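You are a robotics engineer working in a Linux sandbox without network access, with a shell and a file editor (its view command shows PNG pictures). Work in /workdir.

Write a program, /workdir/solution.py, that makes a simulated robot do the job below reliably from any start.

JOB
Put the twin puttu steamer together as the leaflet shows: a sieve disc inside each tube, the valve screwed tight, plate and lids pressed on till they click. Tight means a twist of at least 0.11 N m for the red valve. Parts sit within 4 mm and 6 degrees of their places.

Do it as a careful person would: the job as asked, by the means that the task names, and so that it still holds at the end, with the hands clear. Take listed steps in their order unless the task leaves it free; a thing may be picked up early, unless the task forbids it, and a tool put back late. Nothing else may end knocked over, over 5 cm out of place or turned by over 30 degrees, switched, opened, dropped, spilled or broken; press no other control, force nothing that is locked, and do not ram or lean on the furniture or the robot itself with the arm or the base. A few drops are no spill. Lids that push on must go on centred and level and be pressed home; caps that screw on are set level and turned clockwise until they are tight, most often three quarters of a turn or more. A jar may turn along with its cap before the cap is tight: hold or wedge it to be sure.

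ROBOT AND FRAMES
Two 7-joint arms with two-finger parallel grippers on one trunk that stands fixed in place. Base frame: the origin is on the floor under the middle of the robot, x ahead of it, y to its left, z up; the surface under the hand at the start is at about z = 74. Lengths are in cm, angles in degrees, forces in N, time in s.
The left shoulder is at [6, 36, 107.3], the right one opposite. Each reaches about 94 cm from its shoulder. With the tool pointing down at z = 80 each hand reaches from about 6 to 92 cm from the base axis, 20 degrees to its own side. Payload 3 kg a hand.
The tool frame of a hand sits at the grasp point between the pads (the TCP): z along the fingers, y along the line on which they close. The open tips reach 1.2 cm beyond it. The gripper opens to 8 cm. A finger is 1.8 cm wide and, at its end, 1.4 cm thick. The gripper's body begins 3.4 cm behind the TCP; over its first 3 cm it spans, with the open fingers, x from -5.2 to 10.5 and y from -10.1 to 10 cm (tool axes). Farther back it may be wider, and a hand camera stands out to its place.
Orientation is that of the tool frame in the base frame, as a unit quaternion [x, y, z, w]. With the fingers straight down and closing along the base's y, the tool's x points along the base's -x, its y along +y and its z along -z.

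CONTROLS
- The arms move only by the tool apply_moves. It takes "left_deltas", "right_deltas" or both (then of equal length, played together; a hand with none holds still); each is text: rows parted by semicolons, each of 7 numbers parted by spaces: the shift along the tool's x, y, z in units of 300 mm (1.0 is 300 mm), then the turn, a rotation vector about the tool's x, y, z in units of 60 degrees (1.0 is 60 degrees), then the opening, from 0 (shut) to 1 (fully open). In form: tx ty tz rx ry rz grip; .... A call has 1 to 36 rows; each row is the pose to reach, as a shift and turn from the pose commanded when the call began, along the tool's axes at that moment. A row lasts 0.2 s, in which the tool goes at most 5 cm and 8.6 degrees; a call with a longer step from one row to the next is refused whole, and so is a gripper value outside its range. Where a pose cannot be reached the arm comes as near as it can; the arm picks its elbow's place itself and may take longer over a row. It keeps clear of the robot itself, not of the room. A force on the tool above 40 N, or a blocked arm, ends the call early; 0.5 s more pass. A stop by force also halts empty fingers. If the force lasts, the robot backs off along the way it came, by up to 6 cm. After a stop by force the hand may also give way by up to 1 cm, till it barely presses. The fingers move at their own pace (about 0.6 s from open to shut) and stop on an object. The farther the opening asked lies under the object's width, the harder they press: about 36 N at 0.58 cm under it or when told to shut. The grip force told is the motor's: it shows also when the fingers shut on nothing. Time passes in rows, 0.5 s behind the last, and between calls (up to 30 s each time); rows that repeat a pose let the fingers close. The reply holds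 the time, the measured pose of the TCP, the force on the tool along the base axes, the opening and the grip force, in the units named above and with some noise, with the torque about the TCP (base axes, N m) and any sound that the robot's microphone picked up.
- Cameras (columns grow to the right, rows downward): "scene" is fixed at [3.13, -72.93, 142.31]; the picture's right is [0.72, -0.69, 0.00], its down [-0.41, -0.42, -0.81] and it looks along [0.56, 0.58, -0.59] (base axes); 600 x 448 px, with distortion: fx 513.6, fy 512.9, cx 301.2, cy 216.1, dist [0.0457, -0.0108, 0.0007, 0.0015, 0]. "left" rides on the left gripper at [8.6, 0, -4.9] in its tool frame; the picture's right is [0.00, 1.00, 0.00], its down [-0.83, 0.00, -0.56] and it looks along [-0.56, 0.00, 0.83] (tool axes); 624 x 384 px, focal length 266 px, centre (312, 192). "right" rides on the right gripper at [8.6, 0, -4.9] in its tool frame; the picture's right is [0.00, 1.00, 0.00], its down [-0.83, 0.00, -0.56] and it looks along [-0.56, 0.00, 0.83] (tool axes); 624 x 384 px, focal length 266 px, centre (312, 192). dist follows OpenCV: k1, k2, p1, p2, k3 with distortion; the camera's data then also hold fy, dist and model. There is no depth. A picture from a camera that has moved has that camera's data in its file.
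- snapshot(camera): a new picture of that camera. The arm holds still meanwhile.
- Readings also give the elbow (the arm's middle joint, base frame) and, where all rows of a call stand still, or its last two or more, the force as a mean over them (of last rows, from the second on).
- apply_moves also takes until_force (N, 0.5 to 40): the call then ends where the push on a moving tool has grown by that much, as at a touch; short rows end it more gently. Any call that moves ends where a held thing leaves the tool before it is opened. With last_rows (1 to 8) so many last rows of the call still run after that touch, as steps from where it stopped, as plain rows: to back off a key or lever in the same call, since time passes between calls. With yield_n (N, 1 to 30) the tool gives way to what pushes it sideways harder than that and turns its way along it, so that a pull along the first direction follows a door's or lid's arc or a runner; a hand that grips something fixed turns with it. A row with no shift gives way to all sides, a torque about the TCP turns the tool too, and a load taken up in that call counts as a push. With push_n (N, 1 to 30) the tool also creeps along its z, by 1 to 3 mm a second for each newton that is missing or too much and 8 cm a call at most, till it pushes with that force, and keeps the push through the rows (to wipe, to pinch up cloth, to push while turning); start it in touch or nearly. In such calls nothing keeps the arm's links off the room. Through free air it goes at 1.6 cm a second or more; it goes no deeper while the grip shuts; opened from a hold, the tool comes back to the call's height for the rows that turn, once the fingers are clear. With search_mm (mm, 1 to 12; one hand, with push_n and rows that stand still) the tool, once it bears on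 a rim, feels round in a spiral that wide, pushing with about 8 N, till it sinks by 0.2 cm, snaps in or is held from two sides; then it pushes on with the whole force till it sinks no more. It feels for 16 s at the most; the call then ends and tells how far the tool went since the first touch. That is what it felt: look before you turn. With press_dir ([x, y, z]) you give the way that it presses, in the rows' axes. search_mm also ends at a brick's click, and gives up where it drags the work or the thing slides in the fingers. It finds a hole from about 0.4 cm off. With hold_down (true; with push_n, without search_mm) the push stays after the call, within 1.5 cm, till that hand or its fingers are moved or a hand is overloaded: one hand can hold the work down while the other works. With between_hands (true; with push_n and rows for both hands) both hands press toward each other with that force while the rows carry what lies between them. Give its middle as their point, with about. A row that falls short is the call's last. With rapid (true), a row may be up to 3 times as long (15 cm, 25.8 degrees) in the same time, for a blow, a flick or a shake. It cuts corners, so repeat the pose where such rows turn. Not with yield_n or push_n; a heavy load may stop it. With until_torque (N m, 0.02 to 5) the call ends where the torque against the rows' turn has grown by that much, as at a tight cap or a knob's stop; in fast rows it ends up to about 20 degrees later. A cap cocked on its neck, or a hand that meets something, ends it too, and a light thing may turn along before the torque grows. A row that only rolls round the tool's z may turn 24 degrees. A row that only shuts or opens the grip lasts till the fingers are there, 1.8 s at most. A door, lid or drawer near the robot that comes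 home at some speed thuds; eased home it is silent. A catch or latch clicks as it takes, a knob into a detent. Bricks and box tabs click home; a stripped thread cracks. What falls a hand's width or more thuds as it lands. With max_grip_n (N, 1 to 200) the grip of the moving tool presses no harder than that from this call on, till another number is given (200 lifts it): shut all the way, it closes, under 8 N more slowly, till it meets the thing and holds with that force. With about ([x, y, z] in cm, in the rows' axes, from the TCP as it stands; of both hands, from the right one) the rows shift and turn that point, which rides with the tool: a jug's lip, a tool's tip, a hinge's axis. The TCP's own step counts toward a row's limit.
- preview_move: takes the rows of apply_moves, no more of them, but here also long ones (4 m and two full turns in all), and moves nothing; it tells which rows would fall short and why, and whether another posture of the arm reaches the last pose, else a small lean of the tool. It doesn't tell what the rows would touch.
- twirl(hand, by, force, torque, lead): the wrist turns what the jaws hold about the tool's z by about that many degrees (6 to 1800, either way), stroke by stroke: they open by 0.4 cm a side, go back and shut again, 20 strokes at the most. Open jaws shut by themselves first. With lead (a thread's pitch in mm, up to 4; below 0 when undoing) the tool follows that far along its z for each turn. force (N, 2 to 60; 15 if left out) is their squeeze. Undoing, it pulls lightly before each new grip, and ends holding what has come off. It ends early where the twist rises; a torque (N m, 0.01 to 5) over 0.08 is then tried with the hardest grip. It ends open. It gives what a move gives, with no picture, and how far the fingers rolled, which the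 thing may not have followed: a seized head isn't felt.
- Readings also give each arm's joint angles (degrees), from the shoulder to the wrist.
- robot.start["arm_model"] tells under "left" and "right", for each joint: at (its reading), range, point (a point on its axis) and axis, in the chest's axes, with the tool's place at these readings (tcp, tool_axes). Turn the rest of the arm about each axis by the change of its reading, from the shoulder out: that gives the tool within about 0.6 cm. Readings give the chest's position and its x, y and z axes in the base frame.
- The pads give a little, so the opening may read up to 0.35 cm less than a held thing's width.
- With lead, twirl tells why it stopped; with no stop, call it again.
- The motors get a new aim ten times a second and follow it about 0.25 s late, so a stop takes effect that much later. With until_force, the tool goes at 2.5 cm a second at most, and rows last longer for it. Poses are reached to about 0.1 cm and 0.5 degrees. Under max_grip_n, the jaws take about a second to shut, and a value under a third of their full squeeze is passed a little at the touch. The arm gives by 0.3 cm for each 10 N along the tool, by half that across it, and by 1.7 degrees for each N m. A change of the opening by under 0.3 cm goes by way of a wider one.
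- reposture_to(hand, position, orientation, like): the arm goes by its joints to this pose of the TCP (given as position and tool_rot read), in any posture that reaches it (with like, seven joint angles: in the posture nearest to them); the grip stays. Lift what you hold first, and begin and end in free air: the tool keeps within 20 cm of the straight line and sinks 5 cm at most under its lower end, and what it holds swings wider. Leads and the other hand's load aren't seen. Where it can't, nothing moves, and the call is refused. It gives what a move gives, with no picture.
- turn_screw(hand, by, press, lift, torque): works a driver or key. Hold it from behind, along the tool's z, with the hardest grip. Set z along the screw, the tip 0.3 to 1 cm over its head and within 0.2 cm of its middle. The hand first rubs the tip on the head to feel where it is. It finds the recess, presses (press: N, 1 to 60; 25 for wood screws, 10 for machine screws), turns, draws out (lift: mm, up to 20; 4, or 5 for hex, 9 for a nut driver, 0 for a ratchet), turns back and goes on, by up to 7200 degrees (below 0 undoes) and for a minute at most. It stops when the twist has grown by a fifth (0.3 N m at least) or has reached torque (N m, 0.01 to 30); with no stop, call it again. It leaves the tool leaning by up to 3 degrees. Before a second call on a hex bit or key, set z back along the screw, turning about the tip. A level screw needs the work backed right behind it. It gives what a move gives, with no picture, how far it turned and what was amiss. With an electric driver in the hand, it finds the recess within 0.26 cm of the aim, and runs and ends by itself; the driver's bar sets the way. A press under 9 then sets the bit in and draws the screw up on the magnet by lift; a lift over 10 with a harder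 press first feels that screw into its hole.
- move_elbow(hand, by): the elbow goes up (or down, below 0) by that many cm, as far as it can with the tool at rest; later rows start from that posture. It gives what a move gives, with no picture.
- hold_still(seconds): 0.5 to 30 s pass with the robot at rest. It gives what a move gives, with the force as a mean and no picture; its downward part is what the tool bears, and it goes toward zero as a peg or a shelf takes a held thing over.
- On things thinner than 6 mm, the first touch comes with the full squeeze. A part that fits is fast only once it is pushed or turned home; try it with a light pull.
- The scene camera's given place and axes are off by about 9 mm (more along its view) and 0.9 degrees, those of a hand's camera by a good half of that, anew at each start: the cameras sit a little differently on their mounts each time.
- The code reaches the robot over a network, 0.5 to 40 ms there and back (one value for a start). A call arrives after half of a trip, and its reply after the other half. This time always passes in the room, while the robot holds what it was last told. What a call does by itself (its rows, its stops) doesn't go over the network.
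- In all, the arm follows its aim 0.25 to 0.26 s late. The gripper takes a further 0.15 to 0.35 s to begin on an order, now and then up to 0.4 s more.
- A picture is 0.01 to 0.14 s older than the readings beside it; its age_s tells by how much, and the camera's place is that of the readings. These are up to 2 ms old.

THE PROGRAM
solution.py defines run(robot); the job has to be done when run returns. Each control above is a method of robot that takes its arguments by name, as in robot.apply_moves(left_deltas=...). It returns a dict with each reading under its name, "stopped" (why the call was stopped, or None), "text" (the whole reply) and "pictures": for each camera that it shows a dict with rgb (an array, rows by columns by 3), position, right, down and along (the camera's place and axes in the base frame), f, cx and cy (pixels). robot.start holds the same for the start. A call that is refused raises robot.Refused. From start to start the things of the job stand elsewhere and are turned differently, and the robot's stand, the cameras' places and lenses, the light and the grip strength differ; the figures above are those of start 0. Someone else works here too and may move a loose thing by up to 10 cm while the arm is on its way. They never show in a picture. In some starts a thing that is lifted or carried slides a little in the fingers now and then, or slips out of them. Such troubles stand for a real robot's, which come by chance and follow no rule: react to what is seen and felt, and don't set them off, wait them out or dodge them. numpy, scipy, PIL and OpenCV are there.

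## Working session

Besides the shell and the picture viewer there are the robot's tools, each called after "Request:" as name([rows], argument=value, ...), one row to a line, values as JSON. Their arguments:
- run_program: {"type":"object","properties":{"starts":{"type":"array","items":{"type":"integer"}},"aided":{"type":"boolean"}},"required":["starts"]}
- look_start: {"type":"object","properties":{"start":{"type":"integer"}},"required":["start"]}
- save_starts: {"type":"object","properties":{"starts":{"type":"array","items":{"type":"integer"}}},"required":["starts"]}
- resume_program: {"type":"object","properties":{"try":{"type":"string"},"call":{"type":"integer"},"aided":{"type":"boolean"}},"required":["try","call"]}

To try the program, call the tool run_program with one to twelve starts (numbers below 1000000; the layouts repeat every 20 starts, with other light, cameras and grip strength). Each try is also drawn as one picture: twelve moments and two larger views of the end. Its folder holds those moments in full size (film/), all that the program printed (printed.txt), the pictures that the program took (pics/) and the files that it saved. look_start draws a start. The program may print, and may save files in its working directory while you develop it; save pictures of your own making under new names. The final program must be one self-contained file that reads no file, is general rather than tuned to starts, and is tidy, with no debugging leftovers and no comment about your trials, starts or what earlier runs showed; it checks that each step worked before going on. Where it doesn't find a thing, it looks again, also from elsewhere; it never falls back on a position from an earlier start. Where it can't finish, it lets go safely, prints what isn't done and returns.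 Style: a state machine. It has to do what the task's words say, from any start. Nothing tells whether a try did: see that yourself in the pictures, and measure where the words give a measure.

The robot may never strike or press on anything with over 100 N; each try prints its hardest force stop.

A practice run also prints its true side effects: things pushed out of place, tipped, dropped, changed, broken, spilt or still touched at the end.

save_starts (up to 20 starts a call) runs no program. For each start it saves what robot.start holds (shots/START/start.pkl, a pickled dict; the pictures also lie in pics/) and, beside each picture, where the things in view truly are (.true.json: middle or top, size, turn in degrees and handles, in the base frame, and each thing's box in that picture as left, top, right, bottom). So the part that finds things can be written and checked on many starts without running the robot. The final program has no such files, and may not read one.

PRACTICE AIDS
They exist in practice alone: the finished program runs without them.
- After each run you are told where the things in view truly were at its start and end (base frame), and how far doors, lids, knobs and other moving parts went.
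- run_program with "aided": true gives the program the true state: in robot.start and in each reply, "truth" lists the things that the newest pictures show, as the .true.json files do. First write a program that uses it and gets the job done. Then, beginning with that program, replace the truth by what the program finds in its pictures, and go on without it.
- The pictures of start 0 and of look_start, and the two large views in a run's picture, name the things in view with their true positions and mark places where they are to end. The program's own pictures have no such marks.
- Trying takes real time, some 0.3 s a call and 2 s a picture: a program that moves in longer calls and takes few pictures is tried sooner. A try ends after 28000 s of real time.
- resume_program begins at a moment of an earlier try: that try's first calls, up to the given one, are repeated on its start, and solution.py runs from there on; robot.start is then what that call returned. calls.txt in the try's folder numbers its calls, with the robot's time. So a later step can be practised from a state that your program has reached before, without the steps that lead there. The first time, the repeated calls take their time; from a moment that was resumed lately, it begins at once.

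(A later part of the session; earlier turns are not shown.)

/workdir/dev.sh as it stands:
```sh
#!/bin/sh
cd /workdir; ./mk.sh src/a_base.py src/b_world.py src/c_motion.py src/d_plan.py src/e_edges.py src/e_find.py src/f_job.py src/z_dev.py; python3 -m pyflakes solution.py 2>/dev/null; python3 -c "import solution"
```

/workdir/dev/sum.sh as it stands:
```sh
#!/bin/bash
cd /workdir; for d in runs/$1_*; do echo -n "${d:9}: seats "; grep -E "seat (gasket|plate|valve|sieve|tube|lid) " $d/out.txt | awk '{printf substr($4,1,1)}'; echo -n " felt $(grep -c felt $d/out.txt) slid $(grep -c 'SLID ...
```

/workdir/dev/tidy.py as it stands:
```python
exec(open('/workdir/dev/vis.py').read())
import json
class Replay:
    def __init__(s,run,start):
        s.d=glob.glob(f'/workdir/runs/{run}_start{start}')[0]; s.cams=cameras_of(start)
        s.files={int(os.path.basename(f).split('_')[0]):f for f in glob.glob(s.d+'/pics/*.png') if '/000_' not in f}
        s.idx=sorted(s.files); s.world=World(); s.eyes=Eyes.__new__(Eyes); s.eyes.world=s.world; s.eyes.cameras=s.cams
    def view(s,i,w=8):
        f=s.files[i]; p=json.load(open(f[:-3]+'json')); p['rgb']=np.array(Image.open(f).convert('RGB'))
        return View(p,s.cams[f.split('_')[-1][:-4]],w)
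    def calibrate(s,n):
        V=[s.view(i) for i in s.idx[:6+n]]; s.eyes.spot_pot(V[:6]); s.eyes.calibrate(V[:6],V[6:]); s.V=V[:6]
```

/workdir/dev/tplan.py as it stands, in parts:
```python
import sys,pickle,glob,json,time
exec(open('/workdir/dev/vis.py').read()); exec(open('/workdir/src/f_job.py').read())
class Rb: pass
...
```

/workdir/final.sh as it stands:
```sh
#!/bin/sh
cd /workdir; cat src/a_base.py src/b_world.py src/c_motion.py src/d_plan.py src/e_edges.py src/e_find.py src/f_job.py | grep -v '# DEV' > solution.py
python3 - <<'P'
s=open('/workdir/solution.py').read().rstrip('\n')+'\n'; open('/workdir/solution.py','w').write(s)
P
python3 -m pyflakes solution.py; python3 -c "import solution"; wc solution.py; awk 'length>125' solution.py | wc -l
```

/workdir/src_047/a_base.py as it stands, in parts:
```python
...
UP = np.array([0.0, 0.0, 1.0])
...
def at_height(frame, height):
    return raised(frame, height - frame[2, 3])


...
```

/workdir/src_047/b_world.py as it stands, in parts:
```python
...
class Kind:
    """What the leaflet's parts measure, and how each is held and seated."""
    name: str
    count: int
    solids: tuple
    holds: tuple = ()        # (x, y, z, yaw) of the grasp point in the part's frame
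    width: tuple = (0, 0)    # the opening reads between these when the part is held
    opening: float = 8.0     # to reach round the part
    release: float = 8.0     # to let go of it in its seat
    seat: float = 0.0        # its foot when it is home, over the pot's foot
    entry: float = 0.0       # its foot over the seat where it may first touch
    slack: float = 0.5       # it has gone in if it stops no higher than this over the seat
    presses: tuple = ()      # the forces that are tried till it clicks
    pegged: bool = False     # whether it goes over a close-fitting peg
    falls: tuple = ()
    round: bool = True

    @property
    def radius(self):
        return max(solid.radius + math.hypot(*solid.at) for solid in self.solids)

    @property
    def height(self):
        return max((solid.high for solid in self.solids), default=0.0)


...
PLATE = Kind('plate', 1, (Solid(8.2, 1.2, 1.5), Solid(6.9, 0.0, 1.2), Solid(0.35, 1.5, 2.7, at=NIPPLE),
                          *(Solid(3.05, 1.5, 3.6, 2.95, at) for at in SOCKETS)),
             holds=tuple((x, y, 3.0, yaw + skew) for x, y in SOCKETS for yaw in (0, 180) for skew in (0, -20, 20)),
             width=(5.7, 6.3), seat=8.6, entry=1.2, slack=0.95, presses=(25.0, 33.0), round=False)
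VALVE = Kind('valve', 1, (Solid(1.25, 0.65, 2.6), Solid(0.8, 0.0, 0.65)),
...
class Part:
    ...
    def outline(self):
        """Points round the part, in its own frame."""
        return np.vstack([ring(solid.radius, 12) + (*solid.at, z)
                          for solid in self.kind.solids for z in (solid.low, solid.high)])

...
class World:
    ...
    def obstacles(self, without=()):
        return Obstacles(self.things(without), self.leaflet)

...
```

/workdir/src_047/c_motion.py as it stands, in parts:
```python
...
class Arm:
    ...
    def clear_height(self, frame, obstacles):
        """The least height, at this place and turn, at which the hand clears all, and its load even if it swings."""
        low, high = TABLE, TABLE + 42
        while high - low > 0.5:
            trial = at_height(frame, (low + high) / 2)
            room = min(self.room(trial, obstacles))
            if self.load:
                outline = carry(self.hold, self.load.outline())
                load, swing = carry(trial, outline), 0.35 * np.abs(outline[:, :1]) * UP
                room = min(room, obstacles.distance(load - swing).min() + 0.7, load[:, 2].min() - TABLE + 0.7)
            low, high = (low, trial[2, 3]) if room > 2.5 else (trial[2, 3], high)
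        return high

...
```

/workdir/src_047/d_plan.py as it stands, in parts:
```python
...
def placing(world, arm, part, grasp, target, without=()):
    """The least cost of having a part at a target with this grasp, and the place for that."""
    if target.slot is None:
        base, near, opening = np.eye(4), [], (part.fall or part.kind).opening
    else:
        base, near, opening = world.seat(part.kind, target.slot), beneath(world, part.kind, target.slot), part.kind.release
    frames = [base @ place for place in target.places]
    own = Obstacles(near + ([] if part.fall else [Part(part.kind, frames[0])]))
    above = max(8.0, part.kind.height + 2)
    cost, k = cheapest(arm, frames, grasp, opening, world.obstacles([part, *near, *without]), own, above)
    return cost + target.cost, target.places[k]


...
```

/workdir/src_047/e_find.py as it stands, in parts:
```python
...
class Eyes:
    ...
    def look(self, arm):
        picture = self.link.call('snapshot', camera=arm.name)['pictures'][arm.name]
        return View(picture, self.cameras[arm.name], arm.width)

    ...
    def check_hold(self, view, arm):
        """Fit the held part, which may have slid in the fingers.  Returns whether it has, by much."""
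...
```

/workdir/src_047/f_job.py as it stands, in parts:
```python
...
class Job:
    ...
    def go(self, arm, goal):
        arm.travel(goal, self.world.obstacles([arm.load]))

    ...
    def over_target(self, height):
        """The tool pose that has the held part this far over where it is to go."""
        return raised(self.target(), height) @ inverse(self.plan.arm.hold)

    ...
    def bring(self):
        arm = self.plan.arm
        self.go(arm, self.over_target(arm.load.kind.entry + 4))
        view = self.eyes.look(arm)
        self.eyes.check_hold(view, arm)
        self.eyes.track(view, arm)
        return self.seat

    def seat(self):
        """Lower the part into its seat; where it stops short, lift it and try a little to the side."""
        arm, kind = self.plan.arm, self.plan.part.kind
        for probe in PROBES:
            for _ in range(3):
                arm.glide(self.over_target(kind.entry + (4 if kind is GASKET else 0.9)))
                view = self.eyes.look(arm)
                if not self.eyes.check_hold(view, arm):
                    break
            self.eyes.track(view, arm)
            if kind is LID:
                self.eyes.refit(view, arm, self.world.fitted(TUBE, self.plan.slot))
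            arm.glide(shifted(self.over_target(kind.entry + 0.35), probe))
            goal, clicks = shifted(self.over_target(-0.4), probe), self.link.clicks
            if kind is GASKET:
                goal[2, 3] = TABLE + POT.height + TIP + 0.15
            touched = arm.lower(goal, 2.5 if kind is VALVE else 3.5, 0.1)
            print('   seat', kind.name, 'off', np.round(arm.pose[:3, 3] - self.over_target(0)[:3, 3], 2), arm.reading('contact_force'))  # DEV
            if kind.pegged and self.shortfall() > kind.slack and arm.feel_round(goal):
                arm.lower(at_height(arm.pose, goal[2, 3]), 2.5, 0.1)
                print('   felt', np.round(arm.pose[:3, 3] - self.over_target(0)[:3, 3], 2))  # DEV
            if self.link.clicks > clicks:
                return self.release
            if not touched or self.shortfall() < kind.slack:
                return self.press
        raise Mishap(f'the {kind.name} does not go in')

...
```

View /workdir/view/m143b.png

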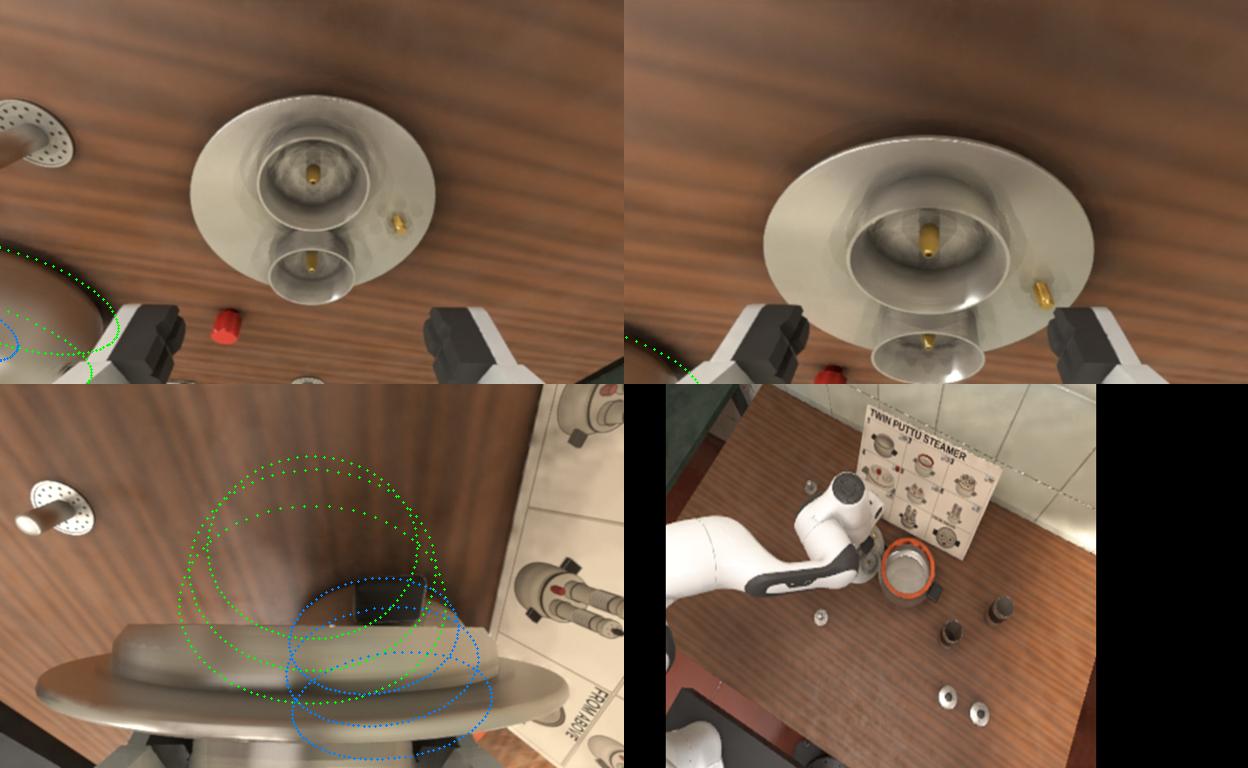

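```bash
cd /workdir && python3 - <<'E'
def sub(f,a,b):
    s=open(f).read(); assert s.count(a)==1,(f,a,s.count(a)); open(f,'w').write(s.replace(a,b))
W='src/b_world.py'; M='src/c_motion.py'; P='src/d_plan.py'; J='src/f_job.py'
sub(W,"""    seat: float = 0.0        # its foot""","""    droop: float = 0.35      # how far its edge may swing down for each cm that it juts out of the fingers
    seat: float = 0.0        # its foot""")
sub(W,"width=(5.7, 6.3), seat=8.6","width=(5.7, 6.3), droop=0.85, seat=8.6")
sub(M,"0.35 * np.abs(outline[:, :1]) * UP","self.load.kind.droop * np.abs(outline[:, :1]) * UP")
sub(P,"above = max(8.0, part.kind.height + 2)","above = max(8.0, part.kind.height + part.kind.droop * part.kind.radius + 1.5)")
sub(J,"""        arm = self.plan.arm
        self.go(arm, self.over_target(arm.load.kind.entry + 4))
""","""        arm, kind = self.plan.arm, self.plan.part.kind
        if kind is PLATE:
            over = self.over_target(0)
            self.go(arm, at_height(over, arm.clear_height(over, self.world.obstacles([arm.load]))))
            self.eyes.check_hold(self.eyes.look(arm), arm)
        self.go(arm, self.over_target(kind.entry + 4))
""")
E
(python3 dev/tplan.py $(seq 0 9) > /tmp/b1.txt 2>&1 & python3 dev/tplan.py $(seq 10 19) > /tmp/b2.txt 2>&1; wait); cat /tmp/b1.txt /tmp/b2.txt > /tmp/after2.txt; for f in after after2; do sed -E 's/ [0-9.]+s / /' /tmp/$f.txt | awk -F'|' '{o=substr($1,1,3); for(i=1;i<=NF;i++) if($i ~ /[pt]:|ASIDE|FAIL/) o=o"|"$i; print o}' > /tmp/$f.s; done; paste /tmp/after.s /tmp/after2.s; ./dev.sh
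```

```text
0 9| p:l -0 c5.3 | t:r -0 c0.1 | t:r -0 c0.4 	0 9| p:l -0 c5.3 | t:r -0 c0.1 | t:r -0 c0.4 
1 9| p:r -0 c4.3 | t:r -0 c0.1 | t:r -0 c0.9 	1 9| p:r -0 c4.3 | t:r -0 c0.1 | t:r -0 c1.0 
2 9| p:l -0 c8.7 | t:r -0 c0.1 | t:r -0 c0.1 	2 9| p:l -0 c8.7 | t:r -0 c0.1 | t:r -0 c0.1 
3 9| p:l -0 c5.1 | t:l -12 c2.2 | t:r -24 c7.6 	3 9| p:l -0 c5.1 | t:l -12 c2.2 | t:r -24 c7.6 
4 9| p:l -0 c9.3 | t:l -0 c0.1 | t:r -0 c0.9 	4 9| p:l -0 c9.3 | t:l -0 c0.1 | t:r -0 c1.0 
5 9| p:l -0 c5.8 | t:r -0 c0.2 | t:r -12 c3.4 	5 9| p:l -0 c5.8 | t:r -0 c0.2 | t:r -12 c3.4 
6 9| p:r -0 c6.3 | t:r -0 c0.1 | t:r -0 c1.3 	6 9| p:r -0 c6.3 | t:r -0 c0.1 | t:r -0 c1.4 
7 9| p:l -0 c7.5 | t:r -0 c0.1 | t:r -0 c0.5 	7 9| p:l -0 c7.5 | t:r -0 c0.1 | t:r -0 c0.5 
8 9| p:l -0 c5.7 | t:r -0 c0.1 | t:r -0 c0.5 	8 9| p:l -0 c5.7 | t:r -0 c0.1 | t:r -0 c0.5 
9 9| p:l -0 c13.5 | ASIDE t:l -0 c0.1 | t:r -0 c0.1 | t:l -0 c0.4 	9 9| p:l -0 c13.5 | ASIDE t:l -0 c0.1 | t:r -0 c0.1 | t:l -0 c0.4 
10 | p:l -0 c5.4 | t:r -0 c0.0 | t:r -0 c0.5 	10 | p:l -0 c5.4 | t:r -0 c0.0 | t:r -0 c0.5 
11 | p:l -0 c7.0 | t:l -0 c0.1 | t:r -0 c0.4 	11 | p:l -0 c7.0 | t:l -0 c0.1 | t:r -0 c0.4 
12 | p:l -0 c6.2 | t:r -0 c0.1 | t:l -12 c2.1 	12 | p:l -0 c6.2 | t:r -0 c0.2 | t:l -12 c2.1 
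13 | p:l -0 c6.4 | t:l -0 c0.1 | t:r -0 c0.6 	13 | p:l -0 c6.4 | t:l -0 c0.1 | t:r -0 c0.6 
14 | p:l -0 c7.1 | t:r -0 c0.1 | t:l -0 c0.2 	14 | p:l -0 c7.1 | t:r -0 c0.1 | t:l -0 c0.2 
15 | p:l -0 c7.2 | t:l -0 c0.1 | t:r -0 c0.6 	15 | p:l -0 c7.2 | t:l -0 c0.1 | t:r -0 c0.6 
16 | p:r -0 c5.9 | t:r -0 c0.0 | t:r -0 c0.3 	16 | p:r -0 c5.9 | t:r -0 c0.0 | t:r -0 c0.3 
17 | p:l 12 c8.6 | t:r -0 c0.1 | t:l -0 c1.6 	17 | p:l 12 c8.6 | t:r -0 c0.1 | t:l -0 c1.6 
18 | p:r -0 c7.9 | t:r -0 c0.1 | t:r -0 c0.8 	18 | p:r -0 c7.9 | t:r -0 c0.1 | t:r -0 c0.8 
19 | p:l -0 c6.6 | t:r -0 c0.1 | t:r -12 c1.9 	19 | p:l -0 c6.6 | t:r -0 c0.1 | t:r -12 c1.9 
```

Request:
run_program(starts=[143,135,137,140], aided=true)

```text
start 143: the program ran to its end; ended at 516 s after 255 calls; force stops 0; side effects: none; picture: runs/048_start143/film.png
truly, at the start (base frame, cm): puttu pot middle [69.5, 12.5, 78.7], turned 79.0 degrees; orange gasket middle [79.1, -14.1, 74.8], turned -89.0 degrees; sieve disc middle [51.2, 20.7, 75.8], turned 106.0 degrees; puttu tube middle [64.4, -17.4, 80.7], turned -47.0 degrees; sieve disc middle [83.5, 43.8, 75.8], turned -113.0 degrees; puttu tube middle [76.5, -28.0, 80.7], turned -107.0 degrees; socket plate middle [53.3, 38.6, 75.8], turned -170.0 degrees; red valve middle [68.4, 33.0, 75.3], turned -109.0 degrees; tube lid middle [51.2, -23.9, 75.5], turned -74.0 degrees; tube lid middle [52.0, -33.8, 75.5], turned 138.0 degrees
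truly, at the end (base frame, cm): puttu pot middle [69.6, 12.8, 78.7], turned 77.0 degrees; orange gasket middle [69.7, 12.8, 83.0], turned -11.0 degrees; puttu tube middle [70.6, 16.6, 90.9], turned -16.0 degrees; puttu tube middle [68.8, 9.1, 90.9], turned -61.0 degrees; socket plate middle [69.6, 12.8, 84.4], turned 76.0 degrees; red valve middle [75.3, 11.4, 85.5], turned -94.0 degrees; tube lid middle [70.6, 16.6, 98.3], turned -28.0 degrees; tube lid middle [68.8, 9.1, 98.3], turned 168.0 degrees

start 135: the program ran to its end; ended at 777 s after 385 calls; force stops 0; side effects: none; picture: runs/048_start135/film.png
truly, at the start (base frame, cm): puttu pot middle [60.0, 0.0, 78.7], turned -90.0 degrees; orange gasket middle [72.4, -31.3, 74.8], turned -81.0 degrees; sieve disc middle [78.0, 33.4, 75.8], turned 37.0 degrees; puttu tube middle [39.5, 4.5, 80.7], turned 164.0 degrees; sieve disc middle [55.1, 39.4, 75.8], turned 140.0 degrees; puttu tube middle [38.7, -11.8, 80.7], turned -123.0 degrees; socket plate middle [49.4, 22.4, 75.8], turned -88.0 degrees; red valve middle [68.5, 19.7, 75.3], turned -87.0 degrees; tube lid middle [55.5, -22.8, 75.5], turned 10.0 degrees; tube lid middle [53.8, -40.7, 75.5], turned -51.0 degrees; leaflet middle [86.4, -7.4, 87.3], turned -81.0 degrees
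truly, at the end (base frame, cm): puttu pot middle [60.1, -0.5, 78.7], turned -91.0 degrees; orange gasket middle [60.0, -0.5, 83.0], turned -54.0 degrees; puttu tube middle [60.0, -4.3, 90.9], turned 177.0 degrees; puttu tube middle [60.2, 3.3, 90.9], turned -36.0 degrees; socket plate middle [60.1, -0.5, 84.4], turned -91.0 degrees; red valve middle [54.3, -0.3, 85.5], turned -29.0 degrees; tube lid middle [60.0, -4.3, 98.3], turned -37.0 degrees; tube lid middle [60.2, 3.3, 98.3], turned 71.0 degrees

start 137: the program ran to its end; ended at 583 s after 276 calls; force stops 0; side effects: none; picture: runs/048_start137/film.png
truly, at the start (base frame, cm): puttu pot middle [45.3, -5.9, 78.7], turned 79.0 degrees; orange gasket middle [75.0, -23.6, 74.8], turned -86.0 degrees; sieve disc middle [63.1, -9.6, 75.8], turned -72.0 degrees; puttu tube middle [50.2, -27.7, 80.7], turned -146.0 degrees; sieve disc middle [70.6, 16.7, 75.8], turned 81.0 degrees; puttu tube middle [72.8, 0.6, 80.7], turned -62.0 degrees; socket plate middle [39.3, 19.8, 75.8], turned 84.0 degrees; red valve middle [71.7, 30.7, 75.3], turned -73.0 degrees; tube lid middle [54.0, -43.8, 75.5], turned -104.0 degrees; tube lid middle [68.7, -39.3, 75.5], turned 178.0 degrees
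truly, at the end (base frame, cm): puttu pot middle [45.1, -6.2, 78.7], turned 78.0 degrees; orange gasket middle [45.1, -6.2, 83.0], turned -50.0 degrees; puttu tube middle [44.4, -9.8, 90.9], turned -127.0 degrees; puttu tube middle [45.9, -2.5, 90.9], turned -134.0 degrees; socket plate middle [45.1, -6.2, 84.4], turned -101.0 degrees; red valve middle [39.4, -5.0, 85.5], turned -124.0 degrees; tube lid middle [45.9, -2.5, 98.3], turned -55.0 degrees; tube lid middle [44.4, -9.8, 98.3], turned -148.0 degrees

start 140: the program ran to its end; ended at 495 s after 250 calls; force stops 0; side effects: none; picture: runs/048_start140/film.png
truly, at the start (base frame, cm): puttu pot middle [57.9, -3.6, 78.7], turned 176.0 degrees; orange gasket middle [69.8, -27.9, 74.8], turned -90.0 degrees; sieve disc middle [71.7, 38.9, 75.8], turned -94.0 degrees; puttu tube middle [50.4, -22.9, 80.7], turned -106.0 degrees; sieve disc middle [57.6, 38.2, 75.8], turned 147.0 degrees; puttu tube middle [67.6, -48.1, 80.7], turned -107.0 degrees; socket plate middle [61.4, 20.7, 75.8], turned -63.0 degrees; red valve middle [39.7, 10.1, 75.3], turned 168.0 degrees; tube lid middle [49.6, -35.8, 75.5], turned 179.0 degrees; tube lid middle [52.7, -51.5, 75.5], turned 128.0 degrees; leaflet middle [87.0, -6.3, 87.3], turned -90.0 degrees
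truly, at the end (base frame, cm): puttu pot middle [58.0, -3.7, 78.7], turned 173.0 degrees; orange gasket middle [58.0, -3.7, 83.0], turned -95.0 degrees; puttu tube middle [54.2, -3.2, 90.9], turned -83.0 degrees; puttu tube middle [61.8, -4.2, 90.9], turned -85.0 degrees; socket plate middle [58.0, -3.7, 84.4], turned -8.0 degrees; red valve middle [57.2, -9.4, 85.5], turned 149.0 degrees; tube lid middle [54.2, -3.2, 98.3], turned -143.0 degrees; tube lid middle [61.8, -4.2, 98.3], turned 162.0 degrees
```

```bash
cd /workdir && cp sol_047.py solution.py; dev/sum.sh 048; for d in runs/048_*; do echo $d; grep -E "== plate|true held socket|swung" $d/out.txt | cut -c1-110; done
```

```text
start135: seats gpvssttll felt 1 slid 6 press 1 40 stopped stopped in row 9 (right hand): the held thing left the tool; the commanded pose is now the measured one|40 bring: the gasket slipped out of the fingers|80 approach: the plate is no longer where it was|246 heard thud|246 stopped stopped in row 16 (right hand): the held thing left the tool; the commanded pose is now the measured one|246 bring: the tube slipped out of the fingers|291 stopped stopped in row 14 (right hand): the held thing left the tool; the commanded pose is now the measured one|291 bring: the lid slipped out of the fingers|322 stopped stopped in row 13 (right hand): the held thing left the tool; the commanded pose is now the measured one|322 bring: the lid slipped out of the fingers|385 OK|385 END wall 821 cpu 66 rss 241|
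start137: seats gpvssttll felt 2 slid 6 press 1 53 approach: the plate is no longer where it was|276 OK|276 END wall 661 cpu 40 rss 238|
start140: seats gpvssttll felt 2 slid 3 press 1 250 OK|250 END wall 579 cpu 28 rss 243|
start143: seats gpvssttll felt 2 slid 3 press 1 255 OK|255 END wall 577 cpu 30 rss 232|
runs/048_start135
[75 156s] == plate left 1 cost 7.3 [-88.  -0.   0.] [-89.  -0.  -0.]
[98 210s] == plate left 1 cost 7.3 [-92.   0.   0.] [-90.  -0.  -0.]
[108 228s]       true held socket plate [-0.01 -0.02  0.03] 0
[110 231s]       true held socket plate [-0.08 -0.01  0.  ] 0
[112 233s]       true held socket plate [-0.01 -0.04 -0.01] 0
runs/048_start137
[48 101s] == plate left 1 cost 8.7 [64. 12.  0.] [-120.   12.   -0.]
[71 154s] == plate right 1 cost 8.6 [-114.   -0.    0.] [59.  0.  0.]
[84 186s]       true held socket plate [ 0.17 -0.01  0.05] 0
[86 189s]       true held socket plate [ 0.06 -0.01 -0.08] 0
[88 191s]       true held socket plate [ 0.09  0.06 -0.08] 0
runs/048_start140
[48 99s] == plate left 1 cost 5.3 [-63.   0.   0.] [-4.  0. -0.]
[60 124s]       true held socket plate [-0.02 -0.07  0.02] 1
[62 126s]       true held socket plate [ 0.   -0.   -0.03] 1
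[64 128s]       true held socket plate [-0.03 -0.02 -0.06] 1
runs/048_start143
[46 96s] == plate left 0 cost 5.0 [10.  0. -0.] [-101.    0.   -0.]
[57 120s]       true held socket plate [ 0.08 -0.03  0.04] 1
[59 122s]       true held socket plate [ 0.02 -0.07 -0.04] 0
[61 124s]       true held socket plate [ 0.1  -0.02  0.03] 1
```

```bash
cd /workdir; ls runs | tail -3; ./final.sh 2>/dev/null; python3 dev/tidy.py 2>&1 | tail -5; diff sol_047.py solution.py; grep -n "DEV\|open(\|pickle\|truth" solution.py; cp solution.py sol_049.py; rm -rf src_049; cp -r src src_049
```

```text
048_start137
048_start140
048_start143
 1914 10931 93414 solution.py
0
121a122
>     droop: float = 0.35      # how far its edge may swing down for each cm that it juts out of the fingers
147c148
<              width=(5.7, 6.3), seat=8.6, entry=1.2, slack=0.95, presses=(25.0, 33.0), round=False)
---
>              width=(5.7, 6.3), droop=0.85, seat=8.6, entry=1.2, slack=0.95, presses=(25.0, 33.0), round=False)
563c564
<                 load, swing = carry(trial, outline), 0.35 * np.abs(outline[:, :1]) * UP
---
>                 load, swing = carry(trial, outline), self.load.kind.droop * np.abs(outline[:, :1]) * UP
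679c680
<     above = max(8.0, part.kind.height + 2)
---
>     above = max(8.0, part.kind.height + part.kind.droop * part.kind.radius + 1.5)
1679,1680c1680,1685
<         arm = self.plan.arm
<         self.go(arm, self.over_target(arm.load.kind.entry + 4))
---
>         arm, kind = self.plan.arm, self.plan.part.kind
>         if kind is PLATE:
>             over = self.over_target(0)
>             self.go(arm, at_height(over, arm.clear_height(over, self.world.obstacles([arm.load]))))
>             self.eyes.check_hold(self.eyes.look(arm), arm)
>         self.go(arm, self.over_target(kind.entry + 4))
```

Request:
run_program(starts=[148,149,150,151,152,153,154,155,156,157,158,159])

```text
start 148: the program ran to its end; ended at 555 s after 269 calls; force stops 0; side effects: none; picture: runs/049_start148/film.png
truly, at the start (base frame, cm): puttu pot middle [60.8, -6.7, 78.7], turned -16.0 degrees; orange gasket middle [80.0, -28.7, 74.8], turned -89.0 degrees; sieve disc middle [79.7, 25.6, 75.8], turned 63.0 degrees; puttu tube middle [65.2, -27.0, 80.7], turned -132.0 degrees; sieve disc middle [76.9, 15.2, 75.8], turned -64.0 degrees; puttu tube middle [46.4, -27.1, 80.7], turned -12.0 degrees; socket plate middle [62.0, 15.0, 75.8], turned -90.0 degrees; red valve middle [49.8, 27.3, 75.3], turned 146.0 degrees; tube lid middle [62.6, -59.8, 75.5], turned 158.0 degrees; tube lid middle [71.6, -43.9, 75.5], turned -65.0 degrees
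truly, at the end (base frame, cm): puttu pot middle [60.9, -7.1, 78.7], turned -19.0 degrees; orange gasket middle [61.0, -7.1, 83.0], turned -49.0 degrees; puttu tube middle [57.4, -5.9, 90.9], turned -166.0 degrees; puttu tube middle [64.6, -8.4, 90.9], turned -1.0 degrees; socket plate middle [60.9, -7.1, 84.4], turned -19.0 degrees; red valve middle [59.1, -12.6, 85.5], turned 109.0 degrees; tube lid middle [57.4, -5.9, 98.3], turned -146.0 degrees; tube lid middle [64.6, -8.4, 98.3], turned -39.0 degrees
approach: the plate is no longer where it was
The steamer is put together.

start 149: the program ran to its end; ended at 571 s after 274 calls; force stops 0; side effects: none; picture: runs/049_start149/film.png
truly, at the start (base frame, cm): puttu pot middle [60.6, -3.9, 78.7], turned 178.0 degrees; orange gasket middle [73.0, -34.7, 74.8], turned -83.0 degrees; sieve disc middle [73.5, 38.8, 75.8], turned 158.0 degrees; puttu tube middle [40.2, -4.2, 80.7], turned 129.0 degrees; sieve disc middle [82.0, 17.5, 75.8], turned 6.0 degrees; puttu tube middle [46.5, -21.0, 80.7], turned -134.0 degrees; socket plate middle [50.4, 18.2, 75.8], turned -109.0 degrees; red valve middle [50.7, 35.8, 75.3], turned 98.0 degrees; tube lid middle [51.0, -48.2, 75.5], turned -171.0 degrees; tube lid middle [35.2, -26.2, 75.5], turned 103.0 degrees; leaflet middle [87.6, -11.2, 87.3], turned -83.0 degrees
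truly, at the end (base frame, cm): puttu pot middle [60.8, -4.3, 78.7], turned 174.0 degrees; orange gasket middle [60.8, -4.3, 83.0], turned -57.0 degrees; puttu tube middle [57.0, -3.9, 90.9], turned 138.0 degrees; puttu tube middle [64.6, -4.8, 90.9], turned -140.0 degrees; socket plate middle [60.8, -4.3, 84.4], turned -6.0 degrees; red valve middle [60.2, -10.1, 85.5], turned 47.0 degrees; tube lid middle [64.6, -4.8, 98.3], turned -133.0 degrees; tube lid middle [57.0, -3.9, 98.3], turned 112.0 degrees
The steamer is put together.

start 150: the program ran to its end; ended at 608 s after 295 calls; force stops 0; side effects: none; picture: runs/049_start150/film.png
truly, at the start (base frame, cm): puttu pot middle [59.8, 0.2, 78.7], turned -90.0 degrees; orange gasket middle [74.5, -25.2, 74.8], turned -91.0 degrees; sieve disc middle [74.5, 8.6, 75.8], turned -107.0 degrees; puttu tube middle [55.9, -18.7, 80.7], turned 114.0 degrees; sieve disc middle [84.2, 23.1, 75.8], turned -20.0 degrees; puttu tube middle [34.7, -12.7, 80.7], turned -173.0 degrees; socket plate middle [53.3, 27.5, 75.8], turned -5.0 degrees; red valve middle [35.3, 37.3, 75.3], turned 86.0 degrees; tube lid middle [37.4, -28.7, 75.5], turned -23.0 degrees; tube lid middle [49.4, -32.9, 75.5], turned 168.0 degrees
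truly, at the end (base frame, cm): puttu pot middle [59.8, 0.0, 78.7], turned -92.0 degrees; orange gasket middle [59.8, 0.0, 83.0], turned -79.0 degrees; puttu tube middle [59.7, -3.8, 90.9], turned 127.0 degrees; puttu tube middle [60.0, 3.8, 90.9], turned -130.0 degrees; socket plate middle [59.8, 0.0, 84.4], turned -92.0 degrees; red valve middle [54.0, 0.2, 85.5], turned 48.0 degrees; tube lid middle [60.0, 3.8, 98.3], turned 19.0 degrees; tube lid middle [59.7, -3.8, 98.3], turned -164.0 degrees
approach: the plate is no longer where it was
bring: the valve slipped out of the fingers
The steamer is put together.

start 151: the program ran to its end; ended at 524 s after 248 calls; force stops 0; side effects: none; picture: runs/049_start151/film.png
truly, at the start (base frame, cm): puttu pot middle [55.7, 7.7, 78.7], turned -175.0 degrees; orange gasket middle [75.1, -23.9, 74.7], turned 6.0 degrees; sieve disc middle [82.9, 21.6, 75.8], turned -94.0 degrees; puttu tube middle [63.9, -7.9, 80.7], turned -94.0 degrees; sieve disc middle [81.2, 3.3, 75.8], turned -9.0 degrees; puttu tube middle [53.3, -21.4, 80.7], turned -30.0 degrees; socket plate middle [67.8, 45.2, 75.8], turned 44.0 degrees; red valve middle [72.2, 23.5, 75.3], turned -60.0 degrees; tube lid middle [60.1, -43.2, 75.5], turned -78.0 degrees; tube lid middle [77.6, -42.3, 75.5], turned -22.0 degrees
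truly, at the end (base frame, cm): puttu pot middle [55.8, 7.8, 78.7], turned -177.0 degrees; orange gasket middle [55.8, 7.8, 83.0], turned 9.0 degrees; puttu tube middle [59.7, 8.0, 90.9], turned -61.0 degrees; puttu tube middle [52.1, 7.5, 90.9], turned 3.0 degrees; socket plate middle [55.8, 7.8, 84.4], turned 3.0 degrees; red valve middle [56.2, 2.0, 85.5], turned -104.0 degrees; tube lid middle [59.7, 8.0, 98.3], turned -29.0 degrees; tube lid middle [52.1, 7.5, 98.3], turned 26.0 degrees
The steamer is put together.

start 152: the program ran to its end; ended at 575 s after 282 calls; force stops 0; side effects: none; picture: runs/049_start152/film.png
truly, at the start (base frame, cm): puttu pot middle [69.6, -3.6, 78.7], turned 92.0 degrees; orange gasket middle [79.1, -35.5, 74.8], turned -84.0 degrees; sieve disc middle [44.3, 8.9, 75.8], turned -116.0 degrees; puttu tube middle [53.2, -8.1, 80.7], turned -106.0 degrees; sieve disc middle [81.0, 22.9, 75.8], turned -125.0 degrees; socket plate middle [64.5, 19.4, 75.8], turned -87.0 degrees; red valve middle [63.7, 32.3, 75.3], turned 134.0 degrees; tube lid middle [47.7, -37.7, 75.5], turned -106.0 degrees; tube lid middle [63.6, -30.7, 75.5], turned -165.0 degrees; leaflet middle [94.0, -12.2, 87.3], turned -84.0 degrees
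truly, at the end (base frame, cm): puttu pot middle [69.4, -3.9, 78.7], turned 89.0 degrees; orange gasket middle [69.4, -3.9, 83.0], turned -69.0 degrees; puttu tube middle [69.3, -7.8, 90.9], turned -108.0 degrees; puttu tube middle [69.6, -0.1, 90.9], turned 10.0 degrees; socket plate middle [69.4, -3.9, 84.4], turned -92.0 degrees; red valve middle [63.6, -3.7, 85.5], turned 102.0 degrees; tube lid middle [69.3, -7.8, 98.3], turned -78.0 degrees; tube lid middle [69.6, -0.1, 98.3], turned -126.0 degrees
approach: the lid is no longer where it was
The steamer is put together.

start 153: the program ran to its end; ended at 499 s after 252 calls; force stops 0; side effects: none; picture: runs/049_start153/film.png
truly, at the start (base frame, cm): puttu pot middle [64.8, -1.8, 78.7], turned -94.0 degrees; orange gasket middle [66.8, -33.0, 74.7], turned 75.0 degrees; sieve disc middle [49.8, 18.9, 75.8], turned -176.0 degrees; puttu tube middle [43.4, -2.2, 80.7], turned -89.0 degrees; sieve disc middle [67.8, 17.9, 75.8], turned 111.0 degrees; puttu tube middle [63.2, -57.4, 80.7], turned -150.0 degrees; socket plate middle [53.9, 34.7, 75.8], turned -47.0 degrees; red valve middle [43.5, 4.6, 75.3], turned 51.0 degrees; tube lid middle [41.2, -42.2, 75.5], turned 64.0 degrees; tube lid middle [42.8, -24.5, 75.5], turned -114.0 degrees; leaflet middle [88.4, 0.1, 87.3], turned -92.0 degrees
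truly, at the end (base frame, cm): puttu pot middle [64.8, -1.9, 78.7], turned -96.0 degrees; orange gasket middle [64.7, -1.9, 83.0], turned 100.0 degrees; puttu tube middle [64.4, -5.6, 90.9], turned -111.0 degrees; puttu tube middle [65.2, 1.9, 90.9], turned -66.0 degrees; socket plate middle [64.8, -1.9, 84.4], turned -96.0 degrees; red valve middle [59.0, -1.3, 85.5], turned 90.0 degrees; tube lid middle [65.2, 1.9, 98.3], turned 118.0 degrees; tube lid middle [64.4, -5.6, 98.3], turned -106.0 degrees
The steamer is put together.

start 154: the program ran to its end; ended at 560 s after 272 calls; force stops 0; side effects: none; picture: runs/049_start154/film.png
truly, at the start (base frame, cm): puttu pot middle [53.4, 10.4, 78.7], turned 167.0 degrees; orange gasket middle [70.3, -22.7, 74.8], turned -95.0 degrees; sieve disc middle [58.5, 34.4, 75.8], turned -58.0 degrees; puttu tube middle [52.8, -12.3, 80.7], turned -103.0 degrees; sieve disc middle [68.5, -7.5, 75.8], turned -122.0 degrees; puttu tube middle [76.4, -49.6, 80.7], turned -38.0 degrees; socket plate middle [45.1, 34.3, 75.8], turned 93.0 degrees; red valve middle [68.8, 28.6, 75.3], turned 168.0 degrees; tube lid middle [46.6, -48.3, 75.5], turned -155.0 degrees; tube lid middle [62.1, -40.3, 75.5], turned 88.0 degrees; leaflet middle [89.4, -2.7, 87.3], turned -95.0 degrees
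truly, at the end (base frame, cm): puttu pot middle [53.4, 10.3, 78.7], turned 167.0 degrees; orange gasket middle [53.4, 10.2, 83.0], turned -66.0 degrees; puttu tube middle [49.7, 11.1, 90.9], turned -84.0 degrees; puttu tube middle [57.1, 9.4, 90.9], turned -35.0 degrees; socket plate middle [53.4, 10.3, 84.4], turned 168.0 degrees; red valve middle [54.6, 15.9, 85.5], turned 125.0 degrees; tube lid middle [49.7, 11.1, 98.3], turned -92.0 degrees; tube lid middle [57.1, 9.4, 98.3], turned 121.0 degrees
approach: the sieve is no longer where it was
The steamer is put together.

start 155: the program ran to its end; ended at 666 s after 311 calls; force stops 0; side effects: none; picture: runs/049_start155/film.png
truly, at the start (base frame, cm): puttu pot middle [60.0, 0.0, 78.7], turned -90.0 degrees; orange gasket middle [72.4, -31.3, 74.8], turned -81.0 degrees; sieve disc middle [78.0, 33.4, 75.8], turned 37.0 degrees; puttu tube middle [39.5, 4.5, 80.7], turned 164.0 degrees; sieve disc middle [55.1, 39.4, 75.8], turned 140.0 degrees; puttu tube middle [38.7, -11.8, 80.7], turned -123.0 degrees; socket plate middle [49.4, 22.4, 75.8], turned -88.0 degrees; red valve middle [68.5, 19.7, 75.3], turned -87.0 degrees; tube lid middle [55.5, -22.8, 75.5], turned 10.0 degrees; tube lid middle [53.8, -40.7, 75.5], turned -51.0 degrees; leaflet middle [86.4, -7.4, 87.3], turned -81.0 degrees
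truly, at the end (base frame, cm): puttu pot middle [59.6, -0.5, 78.7], turned -94.0 degrees; orange gasket middle [59.6, -0.5, 83.0], turned -55.0 degrees; puttu tube middle [60.0, 3.3, 90.9], turned 106.0 degrees; puttu tube middle [59.3, -4.3, 90.9], turned -99.0 degrees; socket plate middle [59.6, -0.5, 84.4], turned -95.0 degrees; red valve middle [53.8, 0.1, 85.5], turned -24.0 degrees; tube lid middle [59.3, -4.3, 98.3], turned 19.0 degrees; tube lid middle [60.0, 3.3, 98.3], turned -12.0 degrees
bring: the tube slipped out of the fingers
The steamer is put together.

start 156: the program ran to its end; ended at 610 s after 299 calls; force stops 0; side effects: none; picture: runs/049_start156/film.png
truly, at the start (base frame, cm): puttu pot middle [64.0, -6.1, 78.7], turned 0.0 degrees; orange gasket middle [73.1, -27.3, 74.8], turned -90.0 degrees; sieve disc middle [71.1, 16.0, 75.8], turned 117.0 degrees; puttu tube middle [37.9, 1.6, 80.7], turned 17.0 degrees; puttu tube middle [54.9, -23.9, 80.7], turned -152.0 degrees; socket plate middle [51.4, 17.9, 75.8], turned 21.0 degrees; red valve middle [71.3, 31.6, 75.3], turned 136.0 degrees; tube lid middle [58.5, -33.4, 75.5], turned 4.0 degrees; tube lid middle [44.6, -31.7, 75.5], turned -180.0 degrees
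truly, at the end (base frame, cm): puttu pot middle [64.1, -6.2, 78.7], turned -1.0 degrees; orange gasket middle [64.1, -6.2, 83.0], turned -77.0 degrees; puttu tube middle [68.0, -6.1, 90.9], turned -45.0 degrees; puttu tube middle [60.3, -6.2, 90.9], turned -138.0 degrees; socket plate middle [64.1, -6.2, 84.4], turned -1.0 degrees; red valve middle [64.1, -12.0, 85.5], turned 120.0 degrees; tube lid middle [60.3, -6.2, 98.3], turned 34.0 degrees; tube lid middle [68.0, -6.1, 98.3], turned 153.0 degrees
bring: the tube slipped out of the fingers
bring: the lid slipped out of the fingers
The steamer is put together.

start 157: the program ran to its end; ended at 517 s after 248 calls; force stops 0; side effects: none; picture: runs/049_start157/film.png
truly, at the start (base frame, cm): puttu pot middle [45.3, -5.8, 78.7], turned 79.0 degrees; orange gasket middle [75.0, -23.5, 74.8], turned -86.0 degrees; sieve disc middle [63.1, -9.6, 75.8], turned -72.0 degrees; puttu tube middle [50.2, -27.7, 80.7], turned -146.0 degrees; sieve disc middle [70.6, 16.7, 75.8], turned 81.0 degrees; puttu tube middle [72.8, 0.7, 80.7], turned -62.0 degrees; socket plate middle [39.2, 19.8, 75.8], turned 84.0 degrees; red valve middle [71.7, 30.8, 75.3], turned -73.0 degrees; tube lid middle [54.0, -43.8, 75.5], turned -104.0 degrees; tube lid middle [68.7, -39.2, 75.5], turned 178.0 degrees
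truly, at the end (base frame, cm): puttu pot middle [44.9, -6.6, 78.7], turned 75.0 degrees; orange gasket middle [44.8, -6.6, 83.0], turned -53.0 degrees; puttu tube middle [43.9, -10.2, 90.9], turned -132.0 degrees; puttu tube middle [46.0, -2.9, 90.9], turned -124.0 degrees; socket plate middle [44.9, -6.6, 84.4], turned -106.0 degrees; red valve middle [39.3, -5.0, 85.5], turned -130.0 degrees; tube lid middle [46.0, -2.9, 98.3], turned -45.0 degrees; tube lid middle [43.9, -10.2, 98.3], turned -153.0 degrees
The steamer is put together.

start 158: the program ran to its end; ended at 498 s after 243 calls; force stops 0; side effects: none; picture: runs/049_start158/film.png
truly, at the start (base frame, cm): puttu pot middle [43.7, -5.0, 78.7], turned 142.0 degrees; orange gasket middle [69.3, -30.8, 74.7], turned -175.0 degrees; sieve disc middle [40.8, 15.6, 75.8], turned 33.0 degrees; puttu tube middle [65.5, -11.0, 80.7], turned -44.0 degrees; sieve disc middle [69.9, 3.5, 75.8], turned 123.0 degrees; puttu tube middle [48.4, -31.2, 80.7], turned 162.0 degrees; socket plate middle [57.0, 20.0, 75.8], turned -90.0 degrees; red valve middle [62.4, 35.7, 75.3], turned -14.0 degrees; tube lid middle [42.3, -42.2, 75.5], turned 14.0 degrees; tube lid middle [52.4, -45.0, 75.5], turned -147.0 degrees; leaflet middle [92.6, -1.9, 87.3], turned -90.0 degrees
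truly, at the end (base frame, cm): puttu pot middle [43.7, -5.0, 78.7], turned 140.0 degrees; orange gasket middle [43.7, -4.9, 83.0], turned -154.0 degrees; puttu tube middle [46.7, -7.4, 90.9], turned -38.0 degrees; puttu tube middle [40.9, -2.4, 90.9], turned 138.0 degrees; socket plate middle [43.7, -5.0, 84.4], turned 140.0 degrees; red valve middle [47.4, -0.5, 85.5], turned -56.0 degrees; tube lid middle [40.9, -2.4, 98.3], turned 35.0 degrees; tube lid middle [46.7, -7.4, 98.3], turned -97.0 degrees
The steamer is put together.

start 159: the program ran to its end; ended at 522 s after 250 calls; force stops 0; side effects: none; picture: runs/049_start159/film.png
truly, at the start (base frame, cm): puttu pot middle [53.5, 9.4, 78.7], turned -135.0 degrees; orange gasket middle [86.8, -23.7, 74.7], turned 161.0 degrees; sieve disc middle [62.8, 55.7, 75.8], turned -88.0 degrees; puttu tube middle [53.2, -32.1, 80.7], turned -14.0 degrees; sieve disc middle [77.2, 25.3, 75.8], turned 90.0 degrees; puttu tube middle [75.6, 0.5, 80.7], turned 73.0 degrees; socket plate middle [56.4, 35.4, 75.8], turned -86.0 degrees; red valve middle [68.7, 34.3, 75.3], turned 51.0 degrees; tube lid middle [69.2, -26.0, 75.5], turned 176.0 degrees; tube lid middle [52.0, -16.9, 75.5], turned -3.0 degrees
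truly, at the end (base frame, cm): puttu pot middle [54.7, 9.8, 78.7], turned -146.0 degrees; orange gasket middle [54.7, 9.7, 83.0], turned 108.0 degrees; puttu tube middle [51.4, 8.0, 90.9], turned 30.0 degrees; puttu tube middle [58.0, 11.5, 90.9], turned -21.0 degrees; socket plate middle [54.7, 9.8, 84.4], turned 27.0 degrees; red valve middle [57.3, 4.6, 85.5], turned 3.0 degrees; tube lid middle [51.4, 8.0, 98.3], turned -157.0 degrees; tube lid middle [58.0, 11.5, 98.3], turned 9.0 degrees
Not done: the plate does not show in its place
```

```bash
cd /workdir && cmp solution.py sol_049.py && ls runs | tail -1
```

```text
049_start159
```

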